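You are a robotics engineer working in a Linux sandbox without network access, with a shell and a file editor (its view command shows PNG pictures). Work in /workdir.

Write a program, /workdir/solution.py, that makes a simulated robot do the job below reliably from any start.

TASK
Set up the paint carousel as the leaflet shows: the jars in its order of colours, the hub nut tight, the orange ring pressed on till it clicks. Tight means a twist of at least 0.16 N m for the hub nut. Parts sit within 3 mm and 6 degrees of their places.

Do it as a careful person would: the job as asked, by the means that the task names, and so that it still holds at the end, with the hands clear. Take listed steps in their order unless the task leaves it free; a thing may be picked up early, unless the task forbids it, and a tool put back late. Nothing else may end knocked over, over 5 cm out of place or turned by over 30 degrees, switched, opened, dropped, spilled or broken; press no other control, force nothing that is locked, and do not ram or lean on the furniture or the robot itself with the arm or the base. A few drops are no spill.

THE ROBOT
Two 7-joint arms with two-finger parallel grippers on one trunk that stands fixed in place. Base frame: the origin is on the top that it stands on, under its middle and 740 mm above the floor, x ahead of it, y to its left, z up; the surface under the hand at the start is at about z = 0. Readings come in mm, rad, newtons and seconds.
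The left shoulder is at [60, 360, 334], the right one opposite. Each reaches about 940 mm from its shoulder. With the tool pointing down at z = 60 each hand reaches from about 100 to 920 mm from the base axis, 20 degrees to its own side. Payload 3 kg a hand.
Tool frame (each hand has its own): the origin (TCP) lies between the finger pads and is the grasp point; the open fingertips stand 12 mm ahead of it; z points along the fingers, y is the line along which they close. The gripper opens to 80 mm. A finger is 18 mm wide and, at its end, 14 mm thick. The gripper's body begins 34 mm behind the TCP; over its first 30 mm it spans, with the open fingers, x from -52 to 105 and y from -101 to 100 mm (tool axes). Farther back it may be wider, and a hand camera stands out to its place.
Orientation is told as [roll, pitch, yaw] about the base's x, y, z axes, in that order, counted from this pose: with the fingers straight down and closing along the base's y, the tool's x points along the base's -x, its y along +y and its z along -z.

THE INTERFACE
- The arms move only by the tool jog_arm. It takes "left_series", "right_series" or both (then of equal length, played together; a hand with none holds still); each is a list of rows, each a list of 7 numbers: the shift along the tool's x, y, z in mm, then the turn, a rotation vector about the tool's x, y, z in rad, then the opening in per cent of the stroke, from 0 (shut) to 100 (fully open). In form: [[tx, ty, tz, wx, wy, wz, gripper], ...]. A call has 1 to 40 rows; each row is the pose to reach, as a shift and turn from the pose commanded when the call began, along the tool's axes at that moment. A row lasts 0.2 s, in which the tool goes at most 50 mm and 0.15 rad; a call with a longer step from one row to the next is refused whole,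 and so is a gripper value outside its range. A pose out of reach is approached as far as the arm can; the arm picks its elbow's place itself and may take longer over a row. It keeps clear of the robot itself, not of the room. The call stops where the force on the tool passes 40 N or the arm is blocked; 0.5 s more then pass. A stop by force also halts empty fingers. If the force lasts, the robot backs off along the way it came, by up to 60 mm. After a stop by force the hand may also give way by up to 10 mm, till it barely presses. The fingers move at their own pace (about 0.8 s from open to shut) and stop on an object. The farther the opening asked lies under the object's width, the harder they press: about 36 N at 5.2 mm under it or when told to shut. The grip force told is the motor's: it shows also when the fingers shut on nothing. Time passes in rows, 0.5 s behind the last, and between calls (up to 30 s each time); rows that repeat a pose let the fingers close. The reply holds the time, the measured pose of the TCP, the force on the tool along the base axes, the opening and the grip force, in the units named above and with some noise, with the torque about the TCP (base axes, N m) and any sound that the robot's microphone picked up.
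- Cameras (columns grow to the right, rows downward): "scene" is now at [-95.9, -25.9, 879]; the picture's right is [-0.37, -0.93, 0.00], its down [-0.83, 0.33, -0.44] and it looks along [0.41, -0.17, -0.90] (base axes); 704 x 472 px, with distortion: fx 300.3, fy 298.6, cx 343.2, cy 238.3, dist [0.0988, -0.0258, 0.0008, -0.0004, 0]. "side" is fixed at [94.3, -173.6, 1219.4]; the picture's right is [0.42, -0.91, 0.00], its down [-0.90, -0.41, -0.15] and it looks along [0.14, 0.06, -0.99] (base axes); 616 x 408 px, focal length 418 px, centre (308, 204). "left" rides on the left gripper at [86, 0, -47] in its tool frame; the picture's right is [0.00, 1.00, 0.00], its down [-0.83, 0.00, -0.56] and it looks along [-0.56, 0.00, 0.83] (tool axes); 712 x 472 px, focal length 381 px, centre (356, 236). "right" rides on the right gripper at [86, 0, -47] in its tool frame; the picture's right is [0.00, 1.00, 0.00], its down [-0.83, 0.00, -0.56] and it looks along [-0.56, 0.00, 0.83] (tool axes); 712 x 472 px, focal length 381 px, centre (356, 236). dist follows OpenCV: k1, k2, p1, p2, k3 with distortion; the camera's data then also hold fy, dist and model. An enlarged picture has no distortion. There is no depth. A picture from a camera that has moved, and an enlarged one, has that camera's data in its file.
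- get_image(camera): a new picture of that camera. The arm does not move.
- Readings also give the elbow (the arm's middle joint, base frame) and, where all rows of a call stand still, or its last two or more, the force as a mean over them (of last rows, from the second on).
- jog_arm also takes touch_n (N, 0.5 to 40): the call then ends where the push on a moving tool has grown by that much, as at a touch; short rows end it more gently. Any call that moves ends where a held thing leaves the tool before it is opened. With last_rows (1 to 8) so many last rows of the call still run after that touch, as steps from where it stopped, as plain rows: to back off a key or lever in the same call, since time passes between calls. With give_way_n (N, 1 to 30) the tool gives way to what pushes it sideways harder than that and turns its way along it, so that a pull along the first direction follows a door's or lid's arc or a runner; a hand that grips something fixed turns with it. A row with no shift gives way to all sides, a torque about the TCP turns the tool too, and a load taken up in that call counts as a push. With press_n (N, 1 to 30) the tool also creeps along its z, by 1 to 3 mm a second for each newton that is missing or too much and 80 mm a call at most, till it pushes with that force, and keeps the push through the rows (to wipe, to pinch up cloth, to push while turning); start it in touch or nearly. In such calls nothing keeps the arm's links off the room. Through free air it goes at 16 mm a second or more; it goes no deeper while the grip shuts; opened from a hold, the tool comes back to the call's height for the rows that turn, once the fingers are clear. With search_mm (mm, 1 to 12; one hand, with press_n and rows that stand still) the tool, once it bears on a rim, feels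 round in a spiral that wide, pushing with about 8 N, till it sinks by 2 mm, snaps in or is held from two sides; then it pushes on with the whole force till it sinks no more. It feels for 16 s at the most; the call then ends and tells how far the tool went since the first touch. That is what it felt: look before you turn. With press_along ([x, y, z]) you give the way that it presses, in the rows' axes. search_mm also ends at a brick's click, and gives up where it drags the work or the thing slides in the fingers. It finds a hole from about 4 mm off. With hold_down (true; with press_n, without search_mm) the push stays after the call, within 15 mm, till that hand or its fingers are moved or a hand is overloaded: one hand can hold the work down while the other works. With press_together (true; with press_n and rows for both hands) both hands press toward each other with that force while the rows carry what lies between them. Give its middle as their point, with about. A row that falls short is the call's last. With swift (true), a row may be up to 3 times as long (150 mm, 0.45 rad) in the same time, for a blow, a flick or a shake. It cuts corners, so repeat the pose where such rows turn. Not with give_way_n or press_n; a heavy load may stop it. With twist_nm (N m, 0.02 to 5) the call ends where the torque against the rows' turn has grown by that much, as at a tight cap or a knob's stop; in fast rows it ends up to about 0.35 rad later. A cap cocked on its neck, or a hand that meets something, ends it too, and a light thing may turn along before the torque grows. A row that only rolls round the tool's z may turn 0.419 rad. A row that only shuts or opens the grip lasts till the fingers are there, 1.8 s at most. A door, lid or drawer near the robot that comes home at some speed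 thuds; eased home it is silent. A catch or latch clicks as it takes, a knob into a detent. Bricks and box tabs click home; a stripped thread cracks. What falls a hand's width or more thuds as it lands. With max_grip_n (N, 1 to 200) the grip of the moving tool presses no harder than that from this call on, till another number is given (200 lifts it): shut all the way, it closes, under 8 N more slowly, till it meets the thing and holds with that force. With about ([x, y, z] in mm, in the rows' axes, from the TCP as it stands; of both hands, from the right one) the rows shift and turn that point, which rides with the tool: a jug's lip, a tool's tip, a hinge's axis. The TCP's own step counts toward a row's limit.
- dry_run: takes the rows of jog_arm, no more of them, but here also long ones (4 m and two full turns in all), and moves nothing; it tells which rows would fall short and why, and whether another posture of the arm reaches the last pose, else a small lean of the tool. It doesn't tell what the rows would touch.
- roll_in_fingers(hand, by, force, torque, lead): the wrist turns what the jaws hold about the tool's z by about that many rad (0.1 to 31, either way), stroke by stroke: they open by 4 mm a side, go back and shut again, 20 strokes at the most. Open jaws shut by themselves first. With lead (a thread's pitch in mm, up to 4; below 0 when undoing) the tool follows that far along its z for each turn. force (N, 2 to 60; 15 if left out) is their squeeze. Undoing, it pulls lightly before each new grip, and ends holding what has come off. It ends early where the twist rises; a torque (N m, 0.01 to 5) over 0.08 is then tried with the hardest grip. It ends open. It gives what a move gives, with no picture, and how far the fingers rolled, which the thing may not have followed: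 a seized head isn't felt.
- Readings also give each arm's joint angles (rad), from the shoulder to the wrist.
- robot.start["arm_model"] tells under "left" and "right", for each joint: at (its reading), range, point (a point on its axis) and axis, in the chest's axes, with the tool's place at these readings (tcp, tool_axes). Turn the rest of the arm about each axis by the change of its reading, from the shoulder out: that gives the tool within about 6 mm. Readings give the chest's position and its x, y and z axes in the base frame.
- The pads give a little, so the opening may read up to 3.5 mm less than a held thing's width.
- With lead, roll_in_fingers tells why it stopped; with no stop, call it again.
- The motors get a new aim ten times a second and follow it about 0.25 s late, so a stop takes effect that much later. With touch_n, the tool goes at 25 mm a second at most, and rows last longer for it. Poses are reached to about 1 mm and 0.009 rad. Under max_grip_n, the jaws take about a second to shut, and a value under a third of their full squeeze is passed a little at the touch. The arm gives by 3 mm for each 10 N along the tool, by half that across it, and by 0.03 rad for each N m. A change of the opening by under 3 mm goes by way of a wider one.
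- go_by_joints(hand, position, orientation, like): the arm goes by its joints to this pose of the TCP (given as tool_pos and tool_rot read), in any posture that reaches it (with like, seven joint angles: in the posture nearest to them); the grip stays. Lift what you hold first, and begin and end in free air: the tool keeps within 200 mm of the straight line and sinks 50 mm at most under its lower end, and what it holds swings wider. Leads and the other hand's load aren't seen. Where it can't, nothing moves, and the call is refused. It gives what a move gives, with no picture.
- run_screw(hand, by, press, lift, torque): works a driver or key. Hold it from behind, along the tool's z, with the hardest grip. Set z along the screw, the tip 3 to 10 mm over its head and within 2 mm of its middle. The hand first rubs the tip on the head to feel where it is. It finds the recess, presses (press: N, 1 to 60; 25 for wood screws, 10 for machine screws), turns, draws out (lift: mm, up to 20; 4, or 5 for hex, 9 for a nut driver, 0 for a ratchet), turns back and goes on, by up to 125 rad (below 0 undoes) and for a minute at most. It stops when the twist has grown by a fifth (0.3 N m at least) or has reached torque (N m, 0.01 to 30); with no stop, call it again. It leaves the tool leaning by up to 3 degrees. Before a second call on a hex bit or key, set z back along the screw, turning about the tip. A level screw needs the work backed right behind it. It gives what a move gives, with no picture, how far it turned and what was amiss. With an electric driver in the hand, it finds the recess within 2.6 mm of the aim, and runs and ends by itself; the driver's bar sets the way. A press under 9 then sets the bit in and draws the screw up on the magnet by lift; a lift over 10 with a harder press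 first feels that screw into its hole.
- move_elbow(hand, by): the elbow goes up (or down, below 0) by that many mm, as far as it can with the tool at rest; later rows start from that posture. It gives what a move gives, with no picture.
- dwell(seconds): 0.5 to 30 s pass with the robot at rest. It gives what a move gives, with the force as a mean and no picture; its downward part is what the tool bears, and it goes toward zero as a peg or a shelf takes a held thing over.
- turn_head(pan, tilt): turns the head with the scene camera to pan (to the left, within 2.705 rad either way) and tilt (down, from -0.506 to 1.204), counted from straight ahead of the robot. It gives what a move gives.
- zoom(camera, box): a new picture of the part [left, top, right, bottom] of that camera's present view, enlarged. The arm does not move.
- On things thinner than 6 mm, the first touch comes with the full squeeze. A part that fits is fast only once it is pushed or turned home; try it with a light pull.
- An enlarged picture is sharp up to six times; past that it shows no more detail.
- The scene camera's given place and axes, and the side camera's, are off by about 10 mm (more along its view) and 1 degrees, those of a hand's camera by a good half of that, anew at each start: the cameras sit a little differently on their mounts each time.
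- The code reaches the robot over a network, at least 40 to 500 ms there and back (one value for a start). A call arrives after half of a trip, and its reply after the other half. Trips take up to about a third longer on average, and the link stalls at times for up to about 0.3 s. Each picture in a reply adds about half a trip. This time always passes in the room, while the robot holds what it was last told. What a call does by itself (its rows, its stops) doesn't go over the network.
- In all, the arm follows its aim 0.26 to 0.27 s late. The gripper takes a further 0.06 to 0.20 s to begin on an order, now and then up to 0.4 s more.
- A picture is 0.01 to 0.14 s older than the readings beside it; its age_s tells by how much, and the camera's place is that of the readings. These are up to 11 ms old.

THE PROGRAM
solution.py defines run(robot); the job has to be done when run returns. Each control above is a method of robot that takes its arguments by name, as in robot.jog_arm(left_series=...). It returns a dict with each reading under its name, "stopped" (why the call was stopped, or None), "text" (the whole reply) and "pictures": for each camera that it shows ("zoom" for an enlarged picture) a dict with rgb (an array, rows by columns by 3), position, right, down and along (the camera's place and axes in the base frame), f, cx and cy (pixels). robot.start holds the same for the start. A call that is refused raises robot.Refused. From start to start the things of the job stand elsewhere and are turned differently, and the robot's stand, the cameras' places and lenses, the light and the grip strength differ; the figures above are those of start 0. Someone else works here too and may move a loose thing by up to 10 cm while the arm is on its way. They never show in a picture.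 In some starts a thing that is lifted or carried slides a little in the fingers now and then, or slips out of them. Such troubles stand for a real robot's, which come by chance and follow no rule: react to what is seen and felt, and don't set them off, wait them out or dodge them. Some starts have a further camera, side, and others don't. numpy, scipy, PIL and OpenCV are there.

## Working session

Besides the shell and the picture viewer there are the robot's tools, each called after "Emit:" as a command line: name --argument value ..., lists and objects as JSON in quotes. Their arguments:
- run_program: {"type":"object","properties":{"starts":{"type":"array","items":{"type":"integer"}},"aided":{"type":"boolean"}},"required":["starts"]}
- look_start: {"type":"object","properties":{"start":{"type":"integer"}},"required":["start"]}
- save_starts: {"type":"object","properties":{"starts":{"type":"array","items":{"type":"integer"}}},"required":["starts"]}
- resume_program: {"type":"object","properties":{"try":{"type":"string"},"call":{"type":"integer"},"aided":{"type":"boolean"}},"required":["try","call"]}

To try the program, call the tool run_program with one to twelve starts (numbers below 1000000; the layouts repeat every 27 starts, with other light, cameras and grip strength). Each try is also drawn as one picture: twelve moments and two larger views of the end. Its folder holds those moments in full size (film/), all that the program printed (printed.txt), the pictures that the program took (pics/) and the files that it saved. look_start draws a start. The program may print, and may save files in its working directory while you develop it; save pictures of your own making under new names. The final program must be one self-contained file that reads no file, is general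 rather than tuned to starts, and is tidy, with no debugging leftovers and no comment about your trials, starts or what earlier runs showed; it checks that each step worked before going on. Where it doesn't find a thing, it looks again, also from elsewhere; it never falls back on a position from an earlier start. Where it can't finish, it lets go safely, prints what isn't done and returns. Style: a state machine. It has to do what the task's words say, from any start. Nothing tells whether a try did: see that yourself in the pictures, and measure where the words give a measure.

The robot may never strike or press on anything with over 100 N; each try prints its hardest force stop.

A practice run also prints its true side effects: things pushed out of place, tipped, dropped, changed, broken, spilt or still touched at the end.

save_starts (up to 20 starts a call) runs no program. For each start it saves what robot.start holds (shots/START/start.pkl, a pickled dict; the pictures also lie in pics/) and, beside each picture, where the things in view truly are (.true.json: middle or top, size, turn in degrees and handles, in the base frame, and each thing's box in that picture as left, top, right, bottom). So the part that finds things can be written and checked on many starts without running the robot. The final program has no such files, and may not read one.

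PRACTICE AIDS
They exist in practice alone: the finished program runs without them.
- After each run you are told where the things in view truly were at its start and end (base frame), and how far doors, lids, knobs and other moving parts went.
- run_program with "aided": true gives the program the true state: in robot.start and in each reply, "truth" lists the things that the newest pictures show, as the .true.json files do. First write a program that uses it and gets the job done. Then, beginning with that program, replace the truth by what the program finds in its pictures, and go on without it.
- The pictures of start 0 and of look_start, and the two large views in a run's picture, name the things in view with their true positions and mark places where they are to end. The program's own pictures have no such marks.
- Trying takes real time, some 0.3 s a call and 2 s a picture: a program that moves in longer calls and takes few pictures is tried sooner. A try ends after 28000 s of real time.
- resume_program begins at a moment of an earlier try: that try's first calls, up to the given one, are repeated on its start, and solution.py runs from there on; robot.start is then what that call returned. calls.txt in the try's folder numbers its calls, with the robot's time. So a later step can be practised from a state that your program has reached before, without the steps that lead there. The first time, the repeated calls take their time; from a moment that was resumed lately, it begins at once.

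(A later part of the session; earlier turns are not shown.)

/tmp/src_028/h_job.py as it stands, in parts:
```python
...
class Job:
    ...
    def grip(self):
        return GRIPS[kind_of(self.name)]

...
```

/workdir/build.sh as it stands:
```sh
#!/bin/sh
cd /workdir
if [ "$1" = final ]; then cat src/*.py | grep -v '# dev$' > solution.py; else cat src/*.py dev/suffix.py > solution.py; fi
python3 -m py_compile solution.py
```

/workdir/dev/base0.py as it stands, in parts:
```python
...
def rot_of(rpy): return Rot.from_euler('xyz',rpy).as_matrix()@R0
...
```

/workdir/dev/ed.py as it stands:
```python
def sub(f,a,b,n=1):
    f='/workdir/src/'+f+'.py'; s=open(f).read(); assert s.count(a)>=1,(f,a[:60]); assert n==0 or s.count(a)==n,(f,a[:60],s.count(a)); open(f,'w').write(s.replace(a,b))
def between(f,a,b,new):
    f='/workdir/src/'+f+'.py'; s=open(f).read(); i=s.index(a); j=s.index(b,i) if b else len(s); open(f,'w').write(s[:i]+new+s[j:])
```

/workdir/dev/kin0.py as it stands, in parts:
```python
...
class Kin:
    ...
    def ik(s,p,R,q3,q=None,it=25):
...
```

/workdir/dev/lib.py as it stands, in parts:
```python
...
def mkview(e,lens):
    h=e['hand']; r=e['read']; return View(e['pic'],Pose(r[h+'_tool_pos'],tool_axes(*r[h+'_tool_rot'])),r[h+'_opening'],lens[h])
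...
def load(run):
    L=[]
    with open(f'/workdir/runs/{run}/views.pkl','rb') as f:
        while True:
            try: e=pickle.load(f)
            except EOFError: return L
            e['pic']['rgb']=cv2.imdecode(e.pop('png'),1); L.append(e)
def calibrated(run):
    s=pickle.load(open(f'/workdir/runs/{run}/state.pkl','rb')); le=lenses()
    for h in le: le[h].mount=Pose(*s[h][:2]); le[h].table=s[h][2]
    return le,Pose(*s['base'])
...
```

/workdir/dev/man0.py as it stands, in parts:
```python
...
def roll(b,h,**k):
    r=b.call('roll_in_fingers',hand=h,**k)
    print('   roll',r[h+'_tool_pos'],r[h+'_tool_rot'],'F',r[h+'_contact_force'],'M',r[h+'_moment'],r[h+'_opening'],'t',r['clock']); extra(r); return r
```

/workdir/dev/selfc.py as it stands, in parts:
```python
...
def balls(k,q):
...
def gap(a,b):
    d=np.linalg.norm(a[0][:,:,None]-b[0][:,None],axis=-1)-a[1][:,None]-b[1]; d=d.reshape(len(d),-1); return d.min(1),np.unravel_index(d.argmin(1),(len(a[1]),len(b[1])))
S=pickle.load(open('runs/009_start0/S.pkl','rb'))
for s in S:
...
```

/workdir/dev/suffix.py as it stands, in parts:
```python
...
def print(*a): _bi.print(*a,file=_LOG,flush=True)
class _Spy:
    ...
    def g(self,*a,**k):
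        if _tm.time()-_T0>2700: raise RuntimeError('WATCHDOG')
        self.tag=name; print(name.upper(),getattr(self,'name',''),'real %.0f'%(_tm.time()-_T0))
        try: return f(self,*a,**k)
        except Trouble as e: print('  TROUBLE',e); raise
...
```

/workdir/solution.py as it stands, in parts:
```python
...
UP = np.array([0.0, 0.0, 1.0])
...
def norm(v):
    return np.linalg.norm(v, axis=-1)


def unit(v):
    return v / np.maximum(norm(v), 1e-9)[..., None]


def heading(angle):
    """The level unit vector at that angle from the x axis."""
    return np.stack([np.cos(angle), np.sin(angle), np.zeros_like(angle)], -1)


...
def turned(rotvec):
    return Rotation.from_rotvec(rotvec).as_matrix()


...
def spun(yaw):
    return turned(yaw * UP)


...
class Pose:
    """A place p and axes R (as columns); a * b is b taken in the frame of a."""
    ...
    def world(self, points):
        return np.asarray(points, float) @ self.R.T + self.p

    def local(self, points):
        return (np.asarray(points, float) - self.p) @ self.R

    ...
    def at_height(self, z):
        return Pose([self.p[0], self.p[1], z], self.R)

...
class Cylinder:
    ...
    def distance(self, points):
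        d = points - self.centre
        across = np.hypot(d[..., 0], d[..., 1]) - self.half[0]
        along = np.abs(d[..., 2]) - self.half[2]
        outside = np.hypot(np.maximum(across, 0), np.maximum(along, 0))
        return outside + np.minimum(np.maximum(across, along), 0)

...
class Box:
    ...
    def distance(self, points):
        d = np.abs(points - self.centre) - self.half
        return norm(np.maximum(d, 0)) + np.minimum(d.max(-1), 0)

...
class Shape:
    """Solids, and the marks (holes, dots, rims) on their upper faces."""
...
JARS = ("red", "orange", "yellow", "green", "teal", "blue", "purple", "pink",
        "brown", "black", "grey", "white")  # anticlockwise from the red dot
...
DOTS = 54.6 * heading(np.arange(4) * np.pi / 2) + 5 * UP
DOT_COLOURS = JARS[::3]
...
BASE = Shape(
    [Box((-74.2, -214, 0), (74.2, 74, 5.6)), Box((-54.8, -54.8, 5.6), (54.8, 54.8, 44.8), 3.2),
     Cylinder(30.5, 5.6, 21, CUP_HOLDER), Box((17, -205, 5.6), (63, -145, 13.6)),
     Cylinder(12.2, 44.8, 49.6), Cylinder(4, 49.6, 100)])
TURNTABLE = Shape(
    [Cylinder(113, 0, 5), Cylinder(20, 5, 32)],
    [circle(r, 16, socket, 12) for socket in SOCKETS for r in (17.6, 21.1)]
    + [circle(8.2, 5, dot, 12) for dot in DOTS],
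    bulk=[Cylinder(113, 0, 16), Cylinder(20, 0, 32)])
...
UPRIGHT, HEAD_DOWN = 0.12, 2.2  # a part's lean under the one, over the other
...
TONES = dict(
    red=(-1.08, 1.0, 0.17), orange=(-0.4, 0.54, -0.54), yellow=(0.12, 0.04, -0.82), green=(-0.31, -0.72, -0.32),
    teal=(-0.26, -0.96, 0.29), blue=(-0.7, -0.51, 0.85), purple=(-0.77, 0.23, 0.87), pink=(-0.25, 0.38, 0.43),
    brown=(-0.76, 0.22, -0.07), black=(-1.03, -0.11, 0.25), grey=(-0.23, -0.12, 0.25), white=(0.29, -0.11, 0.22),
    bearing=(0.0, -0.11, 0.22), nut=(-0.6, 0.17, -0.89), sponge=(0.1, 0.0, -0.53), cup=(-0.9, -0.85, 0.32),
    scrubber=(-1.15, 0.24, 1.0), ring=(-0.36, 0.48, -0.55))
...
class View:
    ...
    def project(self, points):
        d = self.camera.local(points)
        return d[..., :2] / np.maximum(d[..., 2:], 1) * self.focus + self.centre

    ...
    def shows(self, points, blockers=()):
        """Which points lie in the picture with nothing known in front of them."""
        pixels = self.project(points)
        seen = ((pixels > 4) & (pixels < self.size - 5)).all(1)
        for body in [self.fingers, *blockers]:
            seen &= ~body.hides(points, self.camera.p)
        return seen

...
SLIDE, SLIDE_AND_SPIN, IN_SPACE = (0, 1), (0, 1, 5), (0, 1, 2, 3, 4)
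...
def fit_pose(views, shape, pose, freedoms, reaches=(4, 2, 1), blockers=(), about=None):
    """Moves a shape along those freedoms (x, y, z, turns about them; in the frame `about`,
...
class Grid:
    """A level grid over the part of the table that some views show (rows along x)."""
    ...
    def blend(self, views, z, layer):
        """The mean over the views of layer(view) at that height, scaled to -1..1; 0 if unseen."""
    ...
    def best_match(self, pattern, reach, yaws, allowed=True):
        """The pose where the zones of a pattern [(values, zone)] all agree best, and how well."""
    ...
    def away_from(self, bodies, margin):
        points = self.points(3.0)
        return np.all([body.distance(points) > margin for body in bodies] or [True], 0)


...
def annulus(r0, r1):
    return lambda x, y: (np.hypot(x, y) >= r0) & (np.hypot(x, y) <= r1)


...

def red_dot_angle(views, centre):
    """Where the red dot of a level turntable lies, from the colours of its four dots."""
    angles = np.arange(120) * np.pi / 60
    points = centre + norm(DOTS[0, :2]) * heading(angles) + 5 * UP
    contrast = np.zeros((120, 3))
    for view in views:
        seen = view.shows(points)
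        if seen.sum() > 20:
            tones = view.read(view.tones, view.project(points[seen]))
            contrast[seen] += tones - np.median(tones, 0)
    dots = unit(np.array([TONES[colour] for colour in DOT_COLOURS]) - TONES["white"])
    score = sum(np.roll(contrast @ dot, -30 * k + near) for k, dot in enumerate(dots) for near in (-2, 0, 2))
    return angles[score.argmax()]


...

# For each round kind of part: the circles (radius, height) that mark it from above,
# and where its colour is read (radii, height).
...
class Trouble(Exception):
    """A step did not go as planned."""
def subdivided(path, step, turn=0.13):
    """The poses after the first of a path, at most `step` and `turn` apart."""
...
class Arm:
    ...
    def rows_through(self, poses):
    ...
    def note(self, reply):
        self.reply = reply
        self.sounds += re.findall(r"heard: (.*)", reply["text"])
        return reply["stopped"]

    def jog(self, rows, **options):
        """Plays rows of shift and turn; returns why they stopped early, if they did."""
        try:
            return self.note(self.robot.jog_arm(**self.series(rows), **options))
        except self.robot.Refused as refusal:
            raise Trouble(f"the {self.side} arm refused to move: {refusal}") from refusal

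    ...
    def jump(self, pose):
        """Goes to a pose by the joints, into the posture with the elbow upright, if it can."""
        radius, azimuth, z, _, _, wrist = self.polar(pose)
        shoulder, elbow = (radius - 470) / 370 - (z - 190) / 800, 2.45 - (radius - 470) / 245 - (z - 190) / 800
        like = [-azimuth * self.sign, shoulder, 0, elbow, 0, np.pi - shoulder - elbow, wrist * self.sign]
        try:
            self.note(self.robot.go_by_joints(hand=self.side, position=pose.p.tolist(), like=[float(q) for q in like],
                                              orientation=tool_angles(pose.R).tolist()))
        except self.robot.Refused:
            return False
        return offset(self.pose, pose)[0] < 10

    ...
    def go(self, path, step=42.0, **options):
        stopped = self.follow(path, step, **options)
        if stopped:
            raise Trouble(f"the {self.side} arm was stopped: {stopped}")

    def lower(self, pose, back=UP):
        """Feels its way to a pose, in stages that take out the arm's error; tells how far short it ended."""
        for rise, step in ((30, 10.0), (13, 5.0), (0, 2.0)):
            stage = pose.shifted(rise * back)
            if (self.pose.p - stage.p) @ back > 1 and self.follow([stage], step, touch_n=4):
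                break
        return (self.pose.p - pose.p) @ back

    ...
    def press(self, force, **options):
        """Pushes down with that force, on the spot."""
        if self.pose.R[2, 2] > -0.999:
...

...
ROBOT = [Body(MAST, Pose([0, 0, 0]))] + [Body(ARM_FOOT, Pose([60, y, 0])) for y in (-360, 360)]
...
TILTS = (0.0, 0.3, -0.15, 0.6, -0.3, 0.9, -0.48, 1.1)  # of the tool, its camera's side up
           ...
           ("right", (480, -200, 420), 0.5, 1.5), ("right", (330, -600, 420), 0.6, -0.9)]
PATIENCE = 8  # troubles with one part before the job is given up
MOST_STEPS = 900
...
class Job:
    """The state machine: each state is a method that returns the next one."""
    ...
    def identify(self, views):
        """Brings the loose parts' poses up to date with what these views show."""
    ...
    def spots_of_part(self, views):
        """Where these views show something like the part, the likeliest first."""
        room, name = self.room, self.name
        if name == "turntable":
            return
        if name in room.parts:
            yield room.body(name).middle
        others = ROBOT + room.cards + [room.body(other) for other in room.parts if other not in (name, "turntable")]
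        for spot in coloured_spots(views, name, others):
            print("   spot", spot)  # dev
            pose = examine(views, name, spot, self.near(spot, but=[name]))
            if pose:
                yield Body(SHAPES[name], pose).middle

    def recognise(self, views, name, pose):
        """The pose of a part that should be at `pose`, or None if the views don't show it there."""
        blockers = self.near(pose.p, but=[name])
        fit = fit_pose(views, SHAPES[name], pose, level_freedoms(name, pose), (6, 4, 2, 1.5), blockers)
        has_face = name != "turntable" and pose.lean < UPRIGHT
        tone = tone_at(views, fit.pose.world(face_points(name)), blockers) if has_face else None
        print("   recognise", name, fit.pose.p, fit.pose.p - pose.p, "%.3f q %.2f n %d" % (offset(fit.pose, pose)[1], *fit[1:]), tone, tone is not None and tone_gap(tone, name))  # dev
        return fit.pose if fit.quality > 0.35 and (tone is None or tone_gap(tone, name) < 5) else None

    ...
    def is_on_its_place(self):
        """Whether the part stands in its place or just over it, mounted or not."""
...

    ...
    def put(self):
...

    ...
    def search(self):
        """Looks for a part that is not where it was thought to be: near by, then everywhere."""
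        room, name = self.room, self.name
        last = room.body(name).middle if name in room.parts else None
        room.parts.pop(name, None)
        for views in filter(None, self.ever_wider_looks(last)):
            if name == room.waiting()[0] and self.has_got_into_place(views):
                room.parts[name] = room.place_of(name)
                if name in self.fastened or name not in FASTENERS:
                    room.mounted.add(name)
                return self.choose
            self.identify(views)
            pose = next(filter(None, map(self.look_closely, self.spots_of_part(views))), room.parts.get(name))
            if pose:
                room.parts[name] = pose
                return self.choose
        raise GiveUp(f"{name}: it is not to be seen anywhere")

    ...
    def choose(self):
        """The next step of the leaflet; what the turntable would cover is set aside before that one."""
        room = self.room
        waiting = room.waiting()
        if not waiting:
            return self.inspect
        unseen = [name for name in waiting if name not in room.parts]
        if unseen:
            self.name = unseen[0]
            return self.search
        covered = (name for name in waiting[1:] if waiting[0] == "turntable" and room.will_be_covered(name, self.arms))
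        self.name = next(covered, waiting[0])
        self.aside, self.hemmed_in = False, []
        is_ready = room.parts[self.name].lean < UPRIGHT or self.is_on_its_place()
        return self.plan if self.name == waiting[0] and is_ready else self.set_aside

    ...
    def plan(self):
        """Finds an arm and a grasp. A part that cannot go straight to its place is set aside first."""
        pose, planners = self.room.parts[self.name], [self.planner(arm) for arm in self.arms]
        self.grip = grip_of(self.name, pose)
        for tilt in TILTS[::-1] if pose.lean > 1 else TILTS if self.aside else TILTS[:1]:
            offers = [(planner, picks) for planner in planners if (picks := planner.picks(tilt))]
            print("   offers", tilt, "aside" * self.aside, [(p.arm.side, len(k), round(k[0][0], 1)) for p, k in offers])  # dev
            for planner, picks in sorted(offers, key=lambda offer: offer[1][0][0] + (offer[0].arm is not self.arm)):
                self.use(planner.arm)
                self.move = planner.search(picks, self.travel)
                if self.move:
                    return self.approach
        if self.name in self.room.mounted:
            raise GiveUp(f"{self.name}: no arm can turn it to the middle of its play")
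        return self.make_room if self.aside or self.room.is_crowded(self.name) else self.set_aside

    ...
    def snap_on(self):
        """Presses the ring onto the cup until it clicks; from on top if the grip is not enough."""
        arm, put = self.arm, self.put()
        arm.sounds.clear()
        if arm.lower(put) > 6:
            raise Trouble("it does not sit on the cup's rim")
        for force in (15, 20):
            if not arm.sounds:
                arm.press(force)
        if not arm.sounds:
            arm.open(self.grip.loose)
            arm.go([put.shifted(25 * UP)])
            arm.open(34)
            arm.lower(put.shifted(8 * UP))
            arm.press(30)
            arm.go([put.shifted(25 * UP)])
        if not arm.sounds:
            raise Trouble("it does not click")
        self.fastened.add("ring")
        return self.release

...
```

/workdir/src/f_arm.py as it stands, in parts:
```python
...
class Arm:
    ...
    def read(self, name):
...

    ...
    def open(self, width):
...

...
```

```bash
cd /workdir && cat > /tmp/t24.py <<'E'
src=open('dev/selfc.py').read(); exec(src[:src.index("S=pickle.load(open('runs/009")])
cat=lambda *a:(np.concatenate([x[0] for x in a],1),np.concatenate([x[1] for x in a]))
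b0=lambda sg:(np.array([[[60,sg*360,70],[0,sg*360,60],[-30,sg*360,50]]]),np.array([75,85,80.]))
def rest(az,r=484,z=410):
    p=np.array([60+r*np.cos(az),-360+r*np.sin(az),z]); q,ok=K['right'].ik(p,rot_of([0,0,az]),0.); return q
print(rest(-1.05))
for yaw in (1.84,2.1,-1.3,-1.04):
  for z in (66,127,185):
    for q3 in (0.,.6,1.3):
        q,ok=K['left'].ik(np.array([285,-335,z]),rot_of([0,0,yaw]),q3)
        if not ok[0]: print(yaw,z,q3,'no ik'); continue
        n,m,f=balls(K['left'],q); out=[]
        for az,r,zz in ((-1.05,484,410),(-1.57,484,410),(-2.0,484,410),(-2.4,484,410),(-.5,484,410),(-1.05,650,410)):
            no,mo,fo=balls(K['right'],rest(az,r,zz)); g=gap(cat(m,f),cat(no,mo,b0(-1))); out.append('%4d(%2d,%2d)'%(g[0][0],g[1][0][0],g[1][1][0]))
        print(yaw,z,q3,'q7 %.2f'%q[0,6],*out)
E
python3 /tmp/t24.py; sed -n '1243,1262p' runs/030_start8/log.txt | cut -c1-150
```

```text
[[-1.05 -0.24  0.    2.13 -0.    1.25  0.  ]]
1.84 66 0.0 q7 -3.19  -12( 8, 5)    4( 8, 5)   32( 8, 5)   49( 8, 1)    0( 8, 5)  -12( 8, 5)
1.84 66 0.6 q7 -2.88   16( 8, 5)   35( 8, 5)   60(21,15)   60(21,15)   25( 8, 5)   16( 8, 5)
1.84 66 1.3 q7 -2.67   37( 8, 5)   52(10, 5)   60(21,15)   60(21,15)   46( 8, 5)   37( 8, 5)
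1.84 127 0.0 q7 -3.19  -33( 8, 5)  -12( 8, 5)   18( 8, 5)   39( 8, 6)  -19( 8, 5)  -33( 8, 5)
1.84 127 0.6 q7 -2.91   -2( 8, 5)   19( 8, 5)   48( 8, 6)   67(21, 0)    7( 8, 5)   -2( 8, 5)
1.84 127 1.3 q7 -2.68   23( 8, 5)   43(10, 5)   57(10, 5)   67(21, 0)   33( 8, 5)   23( 8, 5)
1.84 185 0.0 q7 -3.19  -15( 8, 6)  -12( 8, 6)    5( 8, 6)   22( 8, 7)   -2( 8, 5)  -14( 8, 5)
1.84 185 0.6 q7 -2.95    8( 8, 5)   15( 8, 6)   28(22, 5)   47( 8, 7)   17( 8, 5)    8( 8, 5)
1.84 185 1.3 q7 -2.71   29(22, 5)   17(22, 5)   28(22, 5)   50(22, 5)   41( 8, 5)   29(22, 5)
2.1 66 0.0 q7 -2.93  -12( 8, 5)    4( 8, 5)   32( 8, 5)   49( 8, 1)    0( 8, 5)  -12( 8, 5)
2.1 66 0.6 q7 -2.62   16( 8, 5)   35( 8, 5)   63( 8, 5)   67(21,15)   25( 8, 5)   16( 8, 5)
2.1 66 1.3 q7 -2.41   37( 8, 5)   52(10, 5)   65(10, 5)   67(21,15)   46( 8, 5)   37( 8, 5)
2.1 127 0.0 q7 -2.93  -33( 8, 5)  -12( 8, 5)   18( 8, 5)   39( 8, 6)  -19( 8, 5)  -33( 8, 5)
2.1 127 0.6 q7 -2.65   -2( 8, 5)   19( 8, 5)   48( 8, 6)   69( 8, 6)    7( 8, 5)   -2( 8, 5)
2.1 127 1.3 q7 -2.42   23( 8, 5)   43(10, 5)   57(10, 5)   75(21, 0)   33( 8, 5)   23( 8, 5)
2.1 185 0.0 q7 -2.93  -15( 8, 6)  -12( 8, 6)    5( 8, 6)   22( 8, 7)   -2( 8, 5)  -14( 8, 5)
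2.1 185 0.6 q7 -2.69    8( 8, 5)   15( 8, 6)   29(22, 5)   47( 8, 7)   17( 8, 5)    8( 8, 5)
2.1 185 1.3 q7 -2.45   33( 8, 5)   23(22, 5)   29(22, 5)   49(22, 5)   41( 8, 5)   33( 8, 5)
-1.3 66 0.0 q7 -0.04  -12( 8, 5)    4( 8, 5)   32( 8, 5)   49( 8, 1)    0( 8, 5)  -12( 8, 5)
-1.3 66 0.6 q7 0.26   16( 8, 5)   35( 8, 5)   60(13,15)   60(13,15)   25( 8, 5)   16( 8, 5)
-1.3 66 1.3 q7 0.47   37( 8, 5)   52(10, 5)   60(13,15)   60(13,15)   46( 8, 5)   37( 8, 5)
-1.3 127 0.0 q7 -0.04  -33( 8, 5)  -12( 8, 5)   18( 8, 5)   39( 8, 6)  -19( 8, 5)  -33( 8, 5)
-1.3 127 0.6 q7 0.23   -2( 8, 5)   19( 8, 5)   48( 8, 6)   67(13, 0)    7( 8, 5)   -2( 8, 5)
-1.3 127 1.3 q7 0.46   23( 8, 5)   43(10, 5)   57(10, 5)   67(13, 0)   33( 8, 5)   23( 8, 5)
-1.3 185 0.0 q7 -0.04  -15( 8, 6)  -12( 8, 6)    5( 8, 6)   22( 8, 7)   -2( 8, 5)  -14( 8, 5)
-1.3 185 0.6 q7 0.20    8( 8, 5)   15( 8, 6)   28(14, 5)   47( 8, 7)   17( 8, 5)    8( 8, 5)
-1.3 185 1.3 q7 0.44   29(14, 5)   17(14, 5)   28(14, 5)   50(14, 5)   41( 8, 5)   29(14, 5)
-1.04 66 0.0 q7 0.22  -12( 8, 5)    4( 8, 5)   32( 8, 5)   49( 8, 1)    0( 8, 5)  -12( 8, 5)
-1.04 66 0.6 q7 0.52   16( 8, 5)   35( 8, 5)   63( 8, 5)   67(13,15)   25( 8, 5)   16( 8, 5)
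-1.04 66 1.3 q7 0.73   37( 8, 5)   52(10, 5)   65(10, 5)   67(13,15)   46( 8, 5)   37( 8, 5)
-1.04 127 0.0 q7 0.22  -33( 8, 5)  -12( 8, 5)   18( 8, 5)   39( 8, 6)  -19( 8, 5)  -33( 8, 5)
-1.04 127 0.6 q7 0.49   -2( 8, 5)   19( 8, 5)   48( 8, 6)   69( 8, 6)    7( 8, 5)   -2( 8, 5)
-1.04 127 1.3 q7 0.72   23( 8, 5)   43(10, 5)   57(10, 5)   75(13, 0)   33( 8, 5)   23( 8, 5)
-1.04 185 0.0 q7 0.22  -15( 8, 6)  -12( 8, 6)    5( 8, 6)   22( 8, 7)   -2( 8, 5)  -14( 8, 5)
-1.04 185 0.6 q7 0.46    8( 8, 5)   15( 8, 6)   29(14, 5)   47( 8, 7)   17( 8, 5)    8( 8, 5)
-1.04 185 1.3 q7 0.70   33( 8, 5)   23(14, 5)   29(14, 5)   49(14, 5)   41( 8, 5)   33( 8, 5)
PLAN scrubber real 1182
   offers 0.0  [('left', 24, 5.8)]
    972 1379.6 jog l 4  [283.6, -334.1, 187.3] [0.0, 0.005, 2.092] F [-0.3, 0.4, -0.1] Mz -0.04 o 66.6 q3 1.267
    973 1382.9 go_ l 0  [481.0, 321.6, 185.1] [-0.003, 0.0, -1.309] F [-0.6, -0.1, -0.2] Mz -0.05 o 66.6 q3 0.063
    dry 9 fall short: row 7 (row 7: the arm would meet the other arm; short by 10.0 mm and 0.035 rad; another posture of the arm reaches the last pose
    dry 12 fall short: row 10 (row 10: the arm would meet the other arm; short by 12.0 mm and 0.017 rad; another posture of the arm reaches the last p
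    dry 9 fall short: row 7, 8, 9 (row 7: the arm would meet the other arm; short by 45.0 mm and 0.157 rad; another posture of the arm reaches the las
    dry 12 fall short: row 10, 11, 12 (row 10: the arm would meet the other arm; short by 46.0 mm and 0.052 rad; another posture of the arm reaches th
    dry 9 fall short: row 8 (row 8: the arm would meet the other arm; short by 24.0 mm and 0.0 rad; another posture of the arm reaches the last pose)
    dry 12 fall short: row 11 (row 11: the arm would meet the other arm; short by 38.0 mm and 0.0 rad; another posture of the arm reaches the last pos
    dry 9 fall short: row 7 (row 7: the arm would meet the other arm; short by 11.0 mm and 0.017 rad; another posture of the arm reaches the last pose
    dry 11 fall short: row 9 (row 9: the arm would meet the other arm; short by 13.0 mm and 0.017 rad; another posture of the arm reaches the last pos
    dry 9 fall short: row 7, 8, 9 (row 7: the arm would meet the other arm; short by 51.0 mm and 0.035 rad; another posture of the arm reaches the las
    dry 11 fall short: row 9, 10, 11 (row 9: the arm would meet the other arm; short by 46.0 mm and 0.052 rad; another posture of the arm reaches the 
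    dry 9 fall short: row 8 (row 8: the arm would meet the other arm; short by 25.0 mm and 0.0 rad; another posture of the arm reaches the last pose)
    dry 11 fall short: row 10 (row 10: the arm would meet the other arm; short by 36.0 mm and 0.0 rad; another posture of the arm reaches the last pos
    dry 9 fall short: row 7 (row 7: the arm would meet the other arm; short by 11.0 mm and 0.017 rad; another posture of the arm reaches the last pose
    dry 11 fall short: row 9 (row 9: the arm would meet the other arm; short by 12.0 mm and 0.017 rad; another posture of the arm reaches the last pos
    dry 9 fall short: row 7, 8, 9 (row 7: the arm would meet the other arm; short by 51.0 mm and 0.052 rad; another posture of the arm reaches the las
    dry 11 fall short: row 9, 10, 11 (row 9: the arm would meet the other arm; short by 45.0 mm and 0.052 rad; another posture of the arm reaches the 
```

```bash
cd /workdir && for s in 7 1 0; do awk '/^GRASP scrubber/{f=1} /^CHOOSE scrubber/{if(f)exit} f' runs/030_start$s/log.txt | grep -v -E '^[A-Z]' | cut -c1-150 | grep -v "touch_n.*F" ; echo; done; sed -n '202,216p' runs/030_start8/log.txt | cut -c1-220
```

```text
    729 1206.8 jog l 2 {'max_grip_n': 30} [578.2, 205.2, 46.1] [-0.007, 0.0, -0.523] F [-0.7, 0.0, 0.2] Mz -0.01 o 11.5 q3 -0.014
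    pic 99 left ('TRUE', [577.0, 206.0, 24.0], 0.0, 0, 'in tool', [1.4, 0.2, 22.1])
   held [ 0.51 -0.   46.1 ] seen [ 1.37  0.   46.76] (0.7787610619469026, 113)
    731 1209.4 jog l 5  [576.3, 206.5, 108.1] [0.001, -0.002, -0.523] F [-0.3, -0.6, -0.2] Mz 0.01 o 11.5 q3 -0.024
    732 1215.4 jog l 26  [333.7, -284.0, 134.1] [0.0, 0.0, -1.832] F [-0.1, 1.0, 0.6] Mz -0.01 o 11.5 q3 0.339
    pic 100 left ('TRUE', [334.0, -282.0, 112.0], -75.0, 0, 'in tool', [2.0, -0.2, 22.1])
   slid 0.65 0.65 0.38 0.68 0.51
   seat [ 0.39 -0.28  0.2 ]
    737 1224.1 jog l 1  [335.8, -285.6, 74.3] [0.007, 0.001, -1.833] F [-0.5, -0.1, 0.9] Mz 0.0 o 26.2 q3 0.307
    738 1226.2 jog l 6  [335.6, -284.7, 137.0] [0.007, 0.001, -1.833] F [0.2, 0.5, -0.7] Mz -0.01 o 26.2 q3 0.339
    pic 101 left ('TRUE', [337.0, -284.0, 33.0], -74.0, 0, 'in tool', [0.9, 0.4, 104.0])
   recognise scrubber [ 336.43 -283.28    9.  ] [0.99 1.55 0.  ] 0.000 q 0.73 n 52 None False

    662 1032.8 jog r 2 {'max_grip_n': 30} [272.1, 272.4, 44.9] [-0.002, -0.003, 1.832] F [0.3, 0.3, -0.1] Mz 0.03 o 11.0 q3 0.67
    pic 95 right ('TRUE', [272.0, 272.0, 24.0], 107.0, 0, 'in tool', [0.4, 0.2, 20.9])
   held [ 0.44 -0.   44.9 ] seen [-0.22  0.   45.41] (0.675, 80)
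    664 1035.0 jog r 5  [272.4, 272.4, 108.4] [0.002, 0.002, 1.833] F [-0.4, -0.7, 0.1] Mz 0.02 o 11.0 q3 0.738
    665 1038.3 jog r 13  [401.3, 181.8, 110.1] [-0.003, -0.002, 1.574] F [0.1, 0.0, -0.5] Mz -0.01 o 11.0 q3 0.712
    pic 96 right ('TRUE', [401.0, 181.0, 89.0], 93.0, 0, 'in tool', [0.8, 0.4, 21.1])
   slid 0.66 0.75 0.70 0.70 0.77
    670 1046.5 jog r 1  [399.4, 181.2, 44.9] [0.005, -0.003, 1.565] F [-0.1, 0.0, 0.5] Mz 0.03 o 26.2 q3 0.627
    671 1048.4 jog r 6  [400.1, 181.2, 106.2] [0.005, -0.003, 1.565] F [-0.4, 0.1, -0.6] Mz -0.03 o 26.2 q3 0.7
    pic 97 right ('TRUE', [399.0, 181.0, 24.0], 92.0, 0, 'in tool', [0.5, 0.7, 82.2])
   recognise scrubber [399.29 180.93   0.  ] [-0.71  0.93  0.  ] 0.000 q 0.70 n 112 [-1.27  0.22  0.91] 0.7402884

    722 1156.8 jog l 2 {'max_grip_n': 30} [419.6, -37.6, 46.2] [0.0, 0.0, -1.829] F [-0.2, 0.8, 0.3] Mz -0.02 o 10.9 q3 0.028
    pic 112 left ('TRUE', [419.0, -37.0, 24.0], 84.0, 1, 'in tool', [0.4, -0.7, 22.2])
   held [ 0.17 -0.   46.2 ] seen [-1.83  0.   47.87] (0.7763157894736842, 76)
    724 1158.9 jog l 5  [418.6, -37.6, 107.5] [0.0, 0.0, -1.829] F [-0.2, -0.7, 0.3] Mz -0.01 o 10.9 q3 0.045
    725 1167.3 jog l 28  [282.7, -334.8, 135.0] [-0.007, -0.002, 1.827] F [-0.7, 0.4, -0.7] Mz 0.0 o 10.9 q3 1.347
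    pic 113 left ('TRUE', [283.0, -335.0, 113.0], -66.0, 1, 'in tool', [0.3, -0.1, 22.0])
   slid 0.78 0.75 0.72 0.77 0.64
   seat [-0.53  0.04  0.1 ]
    730 1175.3 jog l 1  [284.8, -335.3, 74.3] [0.005, -0.002, 1.836] F [1.0, 0.0, 1.2] Mz 0.0 o 26.4 q3 1.271
    731 1177.3 jog l 6  [284.2, -335.0, 135.5] [0.005, -0.002, 1.836] F [0.5, 0.0, 0.5] Mz -0.01 o 26.4 q3 1.335
    pic 114 left ('TRUE', [286.0, -336.0, 33.0], -66.0, 0, 'in tool', [1.6, -2.0, 102.5])
   recognise scrubber [ 285.47 -335.71    9.  ] [ 0.5  -0.51  0.  ] 0.000 q 0.71 n 52 None False

PLAN turntable real 243
   offers 0.0  [('right', 24, 8.3)]
    173 255.7 jog l 5  [421.1, 403.3, 184.8] [-0.001, 0.0, -1.051] F [0.5, 0.3, 0.9] Mz 0.02 o 47.6 q3 -0.424
    174 258.8 go_ l 0  [300.4, 779.4, 410.5] [-0.003, 0.0, 1.054] F [0.3, 0.2, -0.1] Mz 0.01 o 47.6 q3 -0.031
    dry 1 fall short: row 1 (row 1: the arm would meet the robot's body; short by 266.0 mm and 0.489 rad; another posture of the arm reaches the last pose)
    178 261.6 go_ r 0  [282.4, -536.8, 185.1] [-0.003, 0.0, 0.511] F [0.0, 0.2, -0.4] Mz 0.01 o 79.8 q3 -0.667
    dry 2 fall short: row 2 (row 2: the arm would meet the robot's body; short by 54.0 mm and 0.0 rad; another posture of the arm reaches the last pose)
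    181 263.9 go_ r 0  [353.6, -592.3, 184.5] [0.0, 0.0, 0.51] F [0.1, 0.7, -0.2] Mz -0.02 o 79.8 q3 -0.021
APPROACH turntable real 250
    184 266.6 jog r 5  [282.1, -537.2, 85.0] [-0.002, 0.0, 0.511] F [0.7, 0.2, -0.2] Mz 0.01 o 64.1 q3 -1.171
    pic 26 right ('TRUE', [283.0, -536.0, 16.0], -76.0, 0, 'in tool', [-1.4, 0.7, 69.0])
   recognise turntable [ 282.75 -535.66    0.  ] [0.05 1.01 0.  ] 0.001 q 0.76 n 460 None False
GRASP turntable real 253
    186 268.1 jog r 5 {'touch_n': 4} [282.4, -536.3, 76.2] [0.0, 0.0, 0.511] F [0.0, -0.1, 0.3] Mz 0.03 o 64.1 q3 -1.318 right hand out of reach, approached as far as the arm can: row 2 (row 2: the arm would meet the rob
  TROUBLE the right arm fell short of its aim
```

```bash
cd /workdir && cat > /tmp/e3.py <<'E'
exec(open('dev/ed.py').read())
sub('f_arm','''        """Goes to a pose by the joints, into the posture with the elbow upright, if it can."""
''','''        """Goes to a pose by the joints, into the posture with the elbow upright, if it can.
        At rest the shoulder is swivelled, which turns its bulge out of the other arm's way."""
''')
sub('f_arm','''        like = [-azimuth * self.sign, shoulder, 0, elbow, 0, np.pi - shoulder - elbow, wrist * self.sign]
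''','''        swivel = 1.5 if pose is self.rest else 0.0
        like = [-azimuth * self.sign - swivel, shoulder, swivel, elbow, 0, np.pi - shoulder - elbow, wrist * self.sign]
''')
sub('h_job','PATIENCE = 8  # troubles with one part before the job is given up','PATIENCE = 14  # troubles with one part before the job is given up')
sub('h_job','''        if arm.lower(put) > 6:
            raise Trouble("it does not sit on the cup's rim")''','''        if arm.lower(put) > 6:
            arm.press(8, search_mm=3)
        if arm.pose.p[2] - put.p[2] > 6:
            raise Trouble("it does not sit on the cup's rim")''')
between('e_find','def red_dot_angle(','# For each round kind of part','''def by_its_dots(views, pose):
    """The turntable's pose, spun about its axis so that the colours of its four dots agree."""
    angles = np.arange(120) * np.pi / 60
    points = pose.world(norm(DOTS[0, :2]) * heading(angles) + 5 * UP)
    contrast = np.zeros((120, 3))
    for view in views:
        seen = view.shows(points)
        if seen.sum() > 20:
            tones = view.read(view.tones, view.project(points[seen]))
            contrast[seen] += tones - np.median(tones, 0)
    dots = unit(np.array([TONES[colour] for colour in DOT_COLOURS]) - TONES["white"])
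    score = sum(np.roll(contrast @ dot, -30 * k + near) for k, dot in enumerate(dots) for near in (-2, 0, 2))
    return pose * Pose([0, 0, 0], spun(angles[score.argmax()]))


def fitted_turntable(views, guess, is_level):
    pose = fit_pose(views, Shape(TURNTABLE.solids), guess, SLIDE if is_level else IN_SPACE, (12, 7, 4, 2)).pose
    return fit_pose(views, TURNTABLE, by_its_dots(views, pose), SLIDE_AND_SPIN if is_level else range(6), (3, 2, 1.5, 1))


def find_turntable(views, known):
    """The turntable, flat on the table."""
    grid = Grid(views, 4.0)
    pattern = [(grid.blend(views, 8, is_grey), annulus(25, 105)),
               (grid.blend(views, 3, is_table), annulus(122, 140)),
               (grid.blend(views, 32, is_dark), annulus(0, 18))]
    score, pose = grid.best_match(pattern, 145, [0.0], grid.away_from(known, 60))
    fit = fitted_turntable(views, pose, True) if score > 0.35 else None
    return fit.pose if fit and fit.quality > 0.3 else None


def find_fallen_turntable(views):
    """The turntable, flat on the table or propped up on something."""
    grid, fits = Grid(views, 4.0), []
    for z in (0, 20, 40, 60, 80):
        dark = grid.blend(views, z + 8, is_dark)
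        pattern = [(grid.blend(views, z + 8, is_grey), annulus(25, 105)), (-dark, annulus(35, 60)),
                   (grid.blend(views, z + 30, is_dark), annulus(0, 18))]
        score, pose = grid.best_match(pattern, 110, [0.0])
        if score > 0.3:
            tilts = [0 * UP, *(0.25 * heading(np.arange(6) * np.pi / 3))] if z else []
            fits += [fitted_turntable(views, Pose(pose.p + z * UP, turned(tilt)), False) for tilt in tilts]
            fits += [] if z else [fitted_turntable(views, pose, True)]
    print("   fallen", [(f.pose.p.round().tolist(), round(f.pose.lean, 2), round(f.quality, 2)) for f in sorted(fits, key=lambda f: -f.quality)[:6]])  # dev
    best = max(fits, key=lambda fit: fit.quality + 0.05 * (fit.pose.p[2] == 0), default=None)
    return best.pose if best and best.quality > 0.4 else None


''')
sub('h_job','''            self.identify(views)
            pose = next(filter(None, map(self.look_closely, self.spots_of_part(views))), room.parts.get(name))
''','''            pose = find_fallen_turntable(views) if name == "turntable" else self.find_small_part(views)
''')
sub('h_job','''        if name == "turntable":
            return
        if name in room.parts:''','''        if name in room.parts:''')
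sub('h_job','''    def recognise(self, views, name, pose):''','''    def find_small_part(self, views):
        self.identify(views)
        closer = map(self.look_closely, self.spots_of_part(views))
        return next(filter(None, closer), self.room.parts.get(self.name))

    def recognise(self, views, name, pose):''')
sub('h_job','''        is_ready = room.parts[self.name].lean < UPRIGHT or self.is_on_its_place()''','''        is_ready = room.parts[self.name].lean < UPRIGHT or self.name == "turntable" or self.is_on_its_place()''')
sub('h_job','''TILTS if self.aside else TILTS[:1]:''','''TILTS if self.aside or self.name == "turntable" else TILTS[:1]:''')
E
python3 /tmp/e3.py && cat > dev/drop.py <<'E'

# ---- experiment: drop parts on the way
import os as _os
_S=int(_os.getcwd().split('start')[-1]); _RNG=np.random.default_rng(_S); _DROPPED=Counter()
_carry=Job.carry
def carry(self):
    n=self.name
    if self.aside or _DROPPED[n]>=_PLAN.get(n,0): return _carry(self)
    _DROPPED[n]+=1; arm=self.arm; top,hover,_=self.move.ladder
    arm.go([hover],step=20.0)
    P=subdivided([arm.pose,top]+self.move.route,30.0)
    near=[k for k,p in enumerate(P) if BASE.distance(self.room.base.local(p.at_height(3).p))<(113 if n=='turntable' else 10) or norm((p.p-self.room.base.p)[:2])<135]
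    k=max(int(_RNG.choice(near))-2,0); print('DROP',n,k,len(P),P[k].p,P[min(k+2,len(P)-1)].p-self.room.base.p)
    if k>30: arm.go(P[:k-20],step=31.); P=P[k-20:]; k=20
    Q=(P+P[-1:]*6)[:k+6]; rows=arm.rows_through(Q)
    arm.note(arm.robot.jog_arm(**{arm.side+'_series':[[*map(float,r),0 if j<k else min(100,(self.grip.width+16)/.8)] for j,r in enumerate(Q and rows)]}))
    arm.jog([np.zeros(6)]*2)
    raise Trouble('dropped on purpose')
Job.carry=carry
_PLAN={'bearing':1,'turntable':1,'nut':1,'sponge':1,'cup':1,'scrubber':1,'ring':1}|{JARS[k]:1 for k in _RNG.choice(12,4,replace=False)}
E
./build.sh && cat dev/drop.py >> solution.py && sed -i 's/>2700/>3300/g' dev/suffix.py solution.py && python3 -m py_compile solution.py && python3 - <<'E'
exec(open('/workdir/dev/lib.py').read())
L=load('026_start27'); le,base=calibrated('026_start27'); V=[mkview(e,le) for e in L[:4]]
t=time.time(); p=find_fallen_turntable(V); print(p.p,p.yaw,time.time()-t); p=find_turntable(V,ROBOT); print(p.p,p.yaw)
E
```

```text
   fallen [([321.0, -550.0, -0.0], np.float64(0.0), np.float64(0.68)), ([321.0, -550.0, -0.0], np.float64(0.0), np.float64(0.68)), ([321.0, -550.0, -1.0], np.float64(0.0), np.float64(0.67)), ([321.0, -550.0, -1.0], np.float64(0.0), np.float64(0.67)), ([321.0, -550.0, -0.0], np.float64(0.0), np.float64(0.66)), ([321.0, -550.0, -1.0], np.float64(0.0), np.float64(0.66))]
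[ 320.71 -549.84   -0.46] 0.38546582881885266 11.99195122718811
[ 320.7  -549.54    0.  ] 0.38531080162813064
```

Emit:
run_program --starts '[54,56,58,65]' --aided true

```text
start 54: the program ran to its end; ended at 609 s after 417 calls; force stops 0; side effects: none; picture: runs/031_start54/film.png
truly, at the start (base frame, mm): thrust bearing middle [94.0, -160.0, 6.0], turned 36.0 degrees; turntable middle [321.0, -549.0, 16.0], turned 112.0 degrees; red paint jar middle [86.0, 46.0, 21.0], turned 6.0 degrees; orange paint jar middle [241.0, 78.0, 21.0], turned -119.0 degrees; yellow paint jar middle [392.0, 331.0, 21.0], turned 142.0 degrees; green paint jar middle [301.0, 149.0, 21.0], turned 138.0 degrees; teal paint jar middle [438.0, 85.0, 21.0], turned 11.0 degrees; blue paint jar middle [361.0, 38.0, 21.0], turned -153.0 degrees; purple paint jar middle [325.0, -32.0, 21.0], turned -44.0 degrees; pink paint jar middle [482.0, -85.0, 21.0], turned -102.0 degrees; brown paint jar middle [170.0, 20.0, 21.0], turned 125.0 degrees; black paint jar middle [202.0, 152.0, 21.0], turned 160.0 degrees; grey paint jar middle [387.0, 245.0, 21.0], turned 169.0 degrees; white paint jar middle [216.0, -163.0, 21.0], turned 16.0 degrees; rinse cup middle [512.0, 5.0, 28.0], turned -110.0 degrees; brush scrubber middle [419.0, -37.0, 24.0], turned 84.0 degrees
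truly, at the end (base frame, mm): thrust bearing middle [191.0, -228.0, 24.0], turned -133.0 degrees; turntable middle [321.0, -549.0, 16.0], turned 112.0 degrees; red paint jar middle [86.0, 46.0, 21.0], turned 6.0 degrees; orange paint jar middle [280.0, 21.0, 21.0], turned -117.0 degrees; yellow paint jar middle [392.0, 331.0, 21.0], turned 142.0 degrees; green paint jar middle [301.0, 149.0, 21.0], turned 138.0 degrees; teal paint jar middle [438.0, 85.0, 21.0], turned 11.0 degrees; blue paint jar middle [361.0, 80.0, 21.0], turned -93.0 degrees; purple paint jar middle [400.0, 161.0, 21.0], turned -14.0 degrees; pink paint jar middle [482.0, -85.0, 21.0], turned -102.0 degrees; brown paint jar middle [581.0, 401.0, 21.0], turned -145.0 degrees; black paint jar middle [202.0, 152.0, 21.0], turned 160.0 degrees; grey paint jar middle [387.0, 245.0, 21.0], turned 169.0 degrees; white paint jar middle [501.0, 341.0, 21.0], turned 93.0 degrees; rinse cup middle [512.0, 5.0, 28.0], turned -110.0 degrees; brush scrubber middle [439.0, 400.0, 24.0], turned 144.0 degrees
left: ['bearing', 'turntable', 'nut', 'red', 'orange', 'yellow', 'green', 'teal', 'blue', 'purple', 'pink', 'brown', 'black', 'grey', 'white', 'sponge', 'cup', 'scrubber', 'ring'] {'bearing': 1}

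start 56: the program ran to its end; ended at 1203 s after 679 calls; force stops 0; side effects: none; picture: runs/031_start56/film.png
truly, at the start (base frame, mm): thrust bearing middle [146.0, -18.0, 6.0], turned 55.0 degrees; turntable middle [325.0, -458.0, 16.0], turned -61.0 degrees; red paint jar middle [333.0, 315.0, 21.0], turned -146.0 degrees; orange paint jar middle [511.0, -171.0, 21.0], turned -133.0 degrees; yellow paint jar middle [195.0, -120.0, 21.0], turned -91.0 degrees; green paint jar middle [79.0, 97.0, 21.0], turned -69.0 degrees; teal paint jar middle [361.0, 393.0, 21.0], turned -74.0 degrees; blue paint jar middle [324.0, 165.0, 21.0], turned -126.0 degrees; purple paint jar middle [533.0, 433.0, 21.0], turned -165.0 degrees; pink paint jar middle [142.0, 266.0, 21.0], turned 104.0 degrees; brown paint jar middle [536.0, 165.0, 21.0], turned 162.0 degrees; black paint jar middle [444.0, 331.0, 21.0], turned 99.0 degrees; grey paint jar middle [148.0, 62.0, 21.0], turned -75.0 degrees; white paint jar middle [228.0, 242.0, 21.0], turned 25.0 degrees; rinse cup middle [542.0, 64.0, 28.0], turned 104.0 degrees; brush scrubber middle [393.0, 143.0, 24.0], turned 174.0 degrees
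truly, at the end (base frame, mm): thrust bearing middle [370.0, -10.0, 51.0], turned 48.0 degrees; turntable middle [370.0, -10.0, 73.0], turned -90.0 degrees; red paint jar middle [282.0, -10.0, 82.0], turned 168.0 degrees; orange paint jar middle [293.0, -54.0, 82.0], turned -118.0 degrees; yellow paint jar middle [325.0, -86.0, 82.0], turned -137.0 degrees; green paint jar middle [296.0, 39.0, 86.0], turned -95.0 degrees; teal paint jar middle [361.0, 393.0, 21.0], turned -74.0 degrees; blue paint jar middle [540.0, 341.0, 21.0], turned -81.0 degrees; purple paint jar middle [533.0, 433.0, 21.0], turned -165.0 degrees; pink paint jar middle [142.0, 266.0, 21.0], turned 104.0 degrees; brown paint jar middle [399.0, 240.0, 21.0], turned 177.0 degrees; black paint jar middle [444.0, 331.0, 21.0], turned 99.0 degrees; grey paint jar middle [480.0, 160.0, 21.0], turned -15.0 degrees; white paint jar middle [228.0, 242.0, 21.0], turned 25.0 degrees; rinse cup middle [542.0, 64.0, 28.0], turned 104.0 degrees; brush scrubber middle [440.0, 460.0, 24.0], turned -156.0 degrees
left: ['green', 'teal', 'blue', 'purple', 'pink', 'brown', 'black', 'grey', 'white', 'sponge', 'cup', 'scrubber', 'ring'] {'bearing': 1, 'turntable': 1, 'nut': 1, 'red': 1, 'green': 1}

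start 58: the program ran to its end; ended at 455 s after 299 calls; force stops 0; side effects: none; picture: runs/031_start58/film.png
truly, at the start (base frame, mm): thrust bearing middle [168.0, -116.0, 6.0], turned 1.0 degrees; turntable middle [381.0, -368.0, 16.0], turned -81.0 degrees; red paint jar middle [517.0, 146.0, 21.0], turned 47.0 degrees; orange paint jar middle [228.0, 114.0, 21.0], turned -108.0 degrees; yellow paint jar middle [65.0, 222.0, 21.0], turned -100.0 degrees; green paint jar middle [481.0, 411.0, 21.0], turned 31.0 degrees; teal paint jar middle [543.0, 577.0, 21.0], turned -158.0 degrees; blue paint jar middle [345.0, 465.0, 21.0], turned -17.0 degrees; purple paint jar middle [300.0, 281.0, 21.0], turned 169.0 degrees; pink paint jar middle [407.0, 409.0, 21.0], turned 170.0 degrees; brown paint jar middle [394.0, 232.0, 21.0], turned -27.0 degrees; black paint jar middle [338.0, 344.0, 21.0], turned 19.0 degrees; grey paint jar middle [568.0, 425.0, 21.0], turned 96.0 degrees; white paint jar middle [644.0, 186.0, 21.0], turned -169.0 degrees; rinse cup middle [492.0, -28.0, 28.0], turned -27.0 degrees; brush scrubber middle [236.0, 443.0, 24.0], turned -151.0 degrees
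truly, at the end (base frame, mm): thrust bearing middle [300.0, -14.0, 11.0], turned 17.0 degrees; turntable middle [381.0, -368.0, 16.0], turned -81.0 degrees; red paint jar middle [481.0, -540.0, 21.0], turned 2.0 degrees; orange paint jar middle [580.0, -401.0, 21.0], turned 177.0 degrees; yellow paint jar middle [65.0, 222.0, 21.0], turned -100.0 degrees; green paint jar middle [481.0, 411.0, 21.0], turned 31.0 degrees; teal paint jar middle [543.0, 577.0, 21.0], turned -158.0 degrees; blue paint jar middle [345.0, 465.0, 21.0], turned -17.0 degrees; purple paint jar middle [400.0, -180.0, 21.0], turned 127.0 degrees; pink paint jar middle [407.0, 409.0, 21.0], turned 170.0 degrees; brown paint jar middle [439.0, 519.0, 21.0], turned 17.0 degrees; black paint jar middle [338.0, 344.0, 21.0], turned 19.0 degrees; grey paint jar middle [568.0, 425.0, 21.0], turned 96.0 degrees; white paint jar middle [644.0, 186.0, 21.0], turned -169.0 degrees; rinse cup middle [492.0, -28.0, 28.0], turned -27.0 degrees; brush scrubber middle [236.0, 443.0, 24.0], turned -151.0 degrees
left: ['bearing', 'turntable', 'nut', 'red', 'orange', 'yellow', 'green', 'teal', 'blue', 'purple', 'pink', 'brown', 'black', 'grey', 'white', 'sponge', 'cup', 'scrubber', 'ring'] {'bearing': 1, 'purple': 1, 'red': 1}

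start 65: the program ran to its end; ended at 218 s after 73 calls; force stops 0; side effects: none; picture: runs/031_start65/film.png
truly, at the start (base frame, mm): thrust bearing middle [199.0, -20.0, 6.0], turned 51.0 degrees; turntable middle [341.0, -262.0, 16.0], turned 140.0 degrees; red paint jar middle [284.0, 318.0, 21.0], turned 10.0 degrees; orange paint jar middle [595.0, 356.0, 21.0], turned 145.0 degrees; yellow paint jar middle [207.0, 134.0, 21.0], turned -86.0 degrees; green paint jar middle [460.0, 384.0, 21.0], turned -62.0 degrees; blue paint jar middle [489.0, 240.0, 21.0], turned 1.0 degrees; purple paint jar middle [417.0, 662.0, 21.0], turned -78.0 degrees; pink paint jar middle [529.0, 309.0, 21.0], turned 74.0 degrees; brown paint jar middle [389.0, 355.0, 21.0], turned -65.0 degrees; black paint jar middle [252.0, 530.0, 21.0], turned -166.0 degrees; grey paint jar middle [195.0, 259.0, 21.0], turned -123.0 degrees; white paint jar middle [578.0, 661.0, 21.0], turned 49.0 degrees; rinse cup middle [477.0, 9.0, 28.0], turned -61.0 degrees; brush scrubber middle [343.0, 534.0, 24.0], turned -80.0 degrees; blotting block middle [280.0, 449.0, 13.0], turned 8.0 degrees
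truly, at the end (base frame, mm): thrust bearing middle [199.0, -20.0, 6.0], turned 51.0 degrees; turntable middle [341.0, -262.0, 16.0], turned 140.0 degrees; red paint jar middle [284.0, 318.0, 21.0], turned 10.0 degrees; orange paint jar middle [595.0, 356.0, 21.0], turned 145.0 degrees; yellow paint jar middle [207.0, 134.0, 21.0], turned -86.0 degrees; green paint jar middle [460.0, 384.0, 21.0], turned -62.0 degrees; blue paint jar middle [489.0, 240.0, 21.0], turned 1.0 degrees; purple paint jar middle [417.0, 662.0, 21.0], turned -78.0 degrees; pink paint jar middle [529.0, 309.0, 21.0], turned 74.0 degrees; brown paint jar middle [389.0, 355.0, 21.0], turned -65.0 degrees; black paint jar middle [252.0, 530.0, 21.0], turned -166.0 degrees; grey paint jar middle [195.0, 259.0, 21.0], turned -123.0 degrees; white paint jar middle [578.0, 661.0, 21.0], turned 49.0 degrees; rinse cup middle [477.0, 9.0, 28.0], turned -61.0 degrees; brush scrubber middle [343.0, 534.0, 24.0], turned -80.0 degrees; blotting block middle [280.0, 449.0, 13.0], turned 8.0 degrees
left: ['bearing', 'turntable', 'nut', 'red', 'orange', 'yellow', 'green', 'teal', 'blue', 'purple', 'pink', 'brown', 'black', 'grey', 'white', 'sponge', 'cup', 'scrubber', 'ring'] {}
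```

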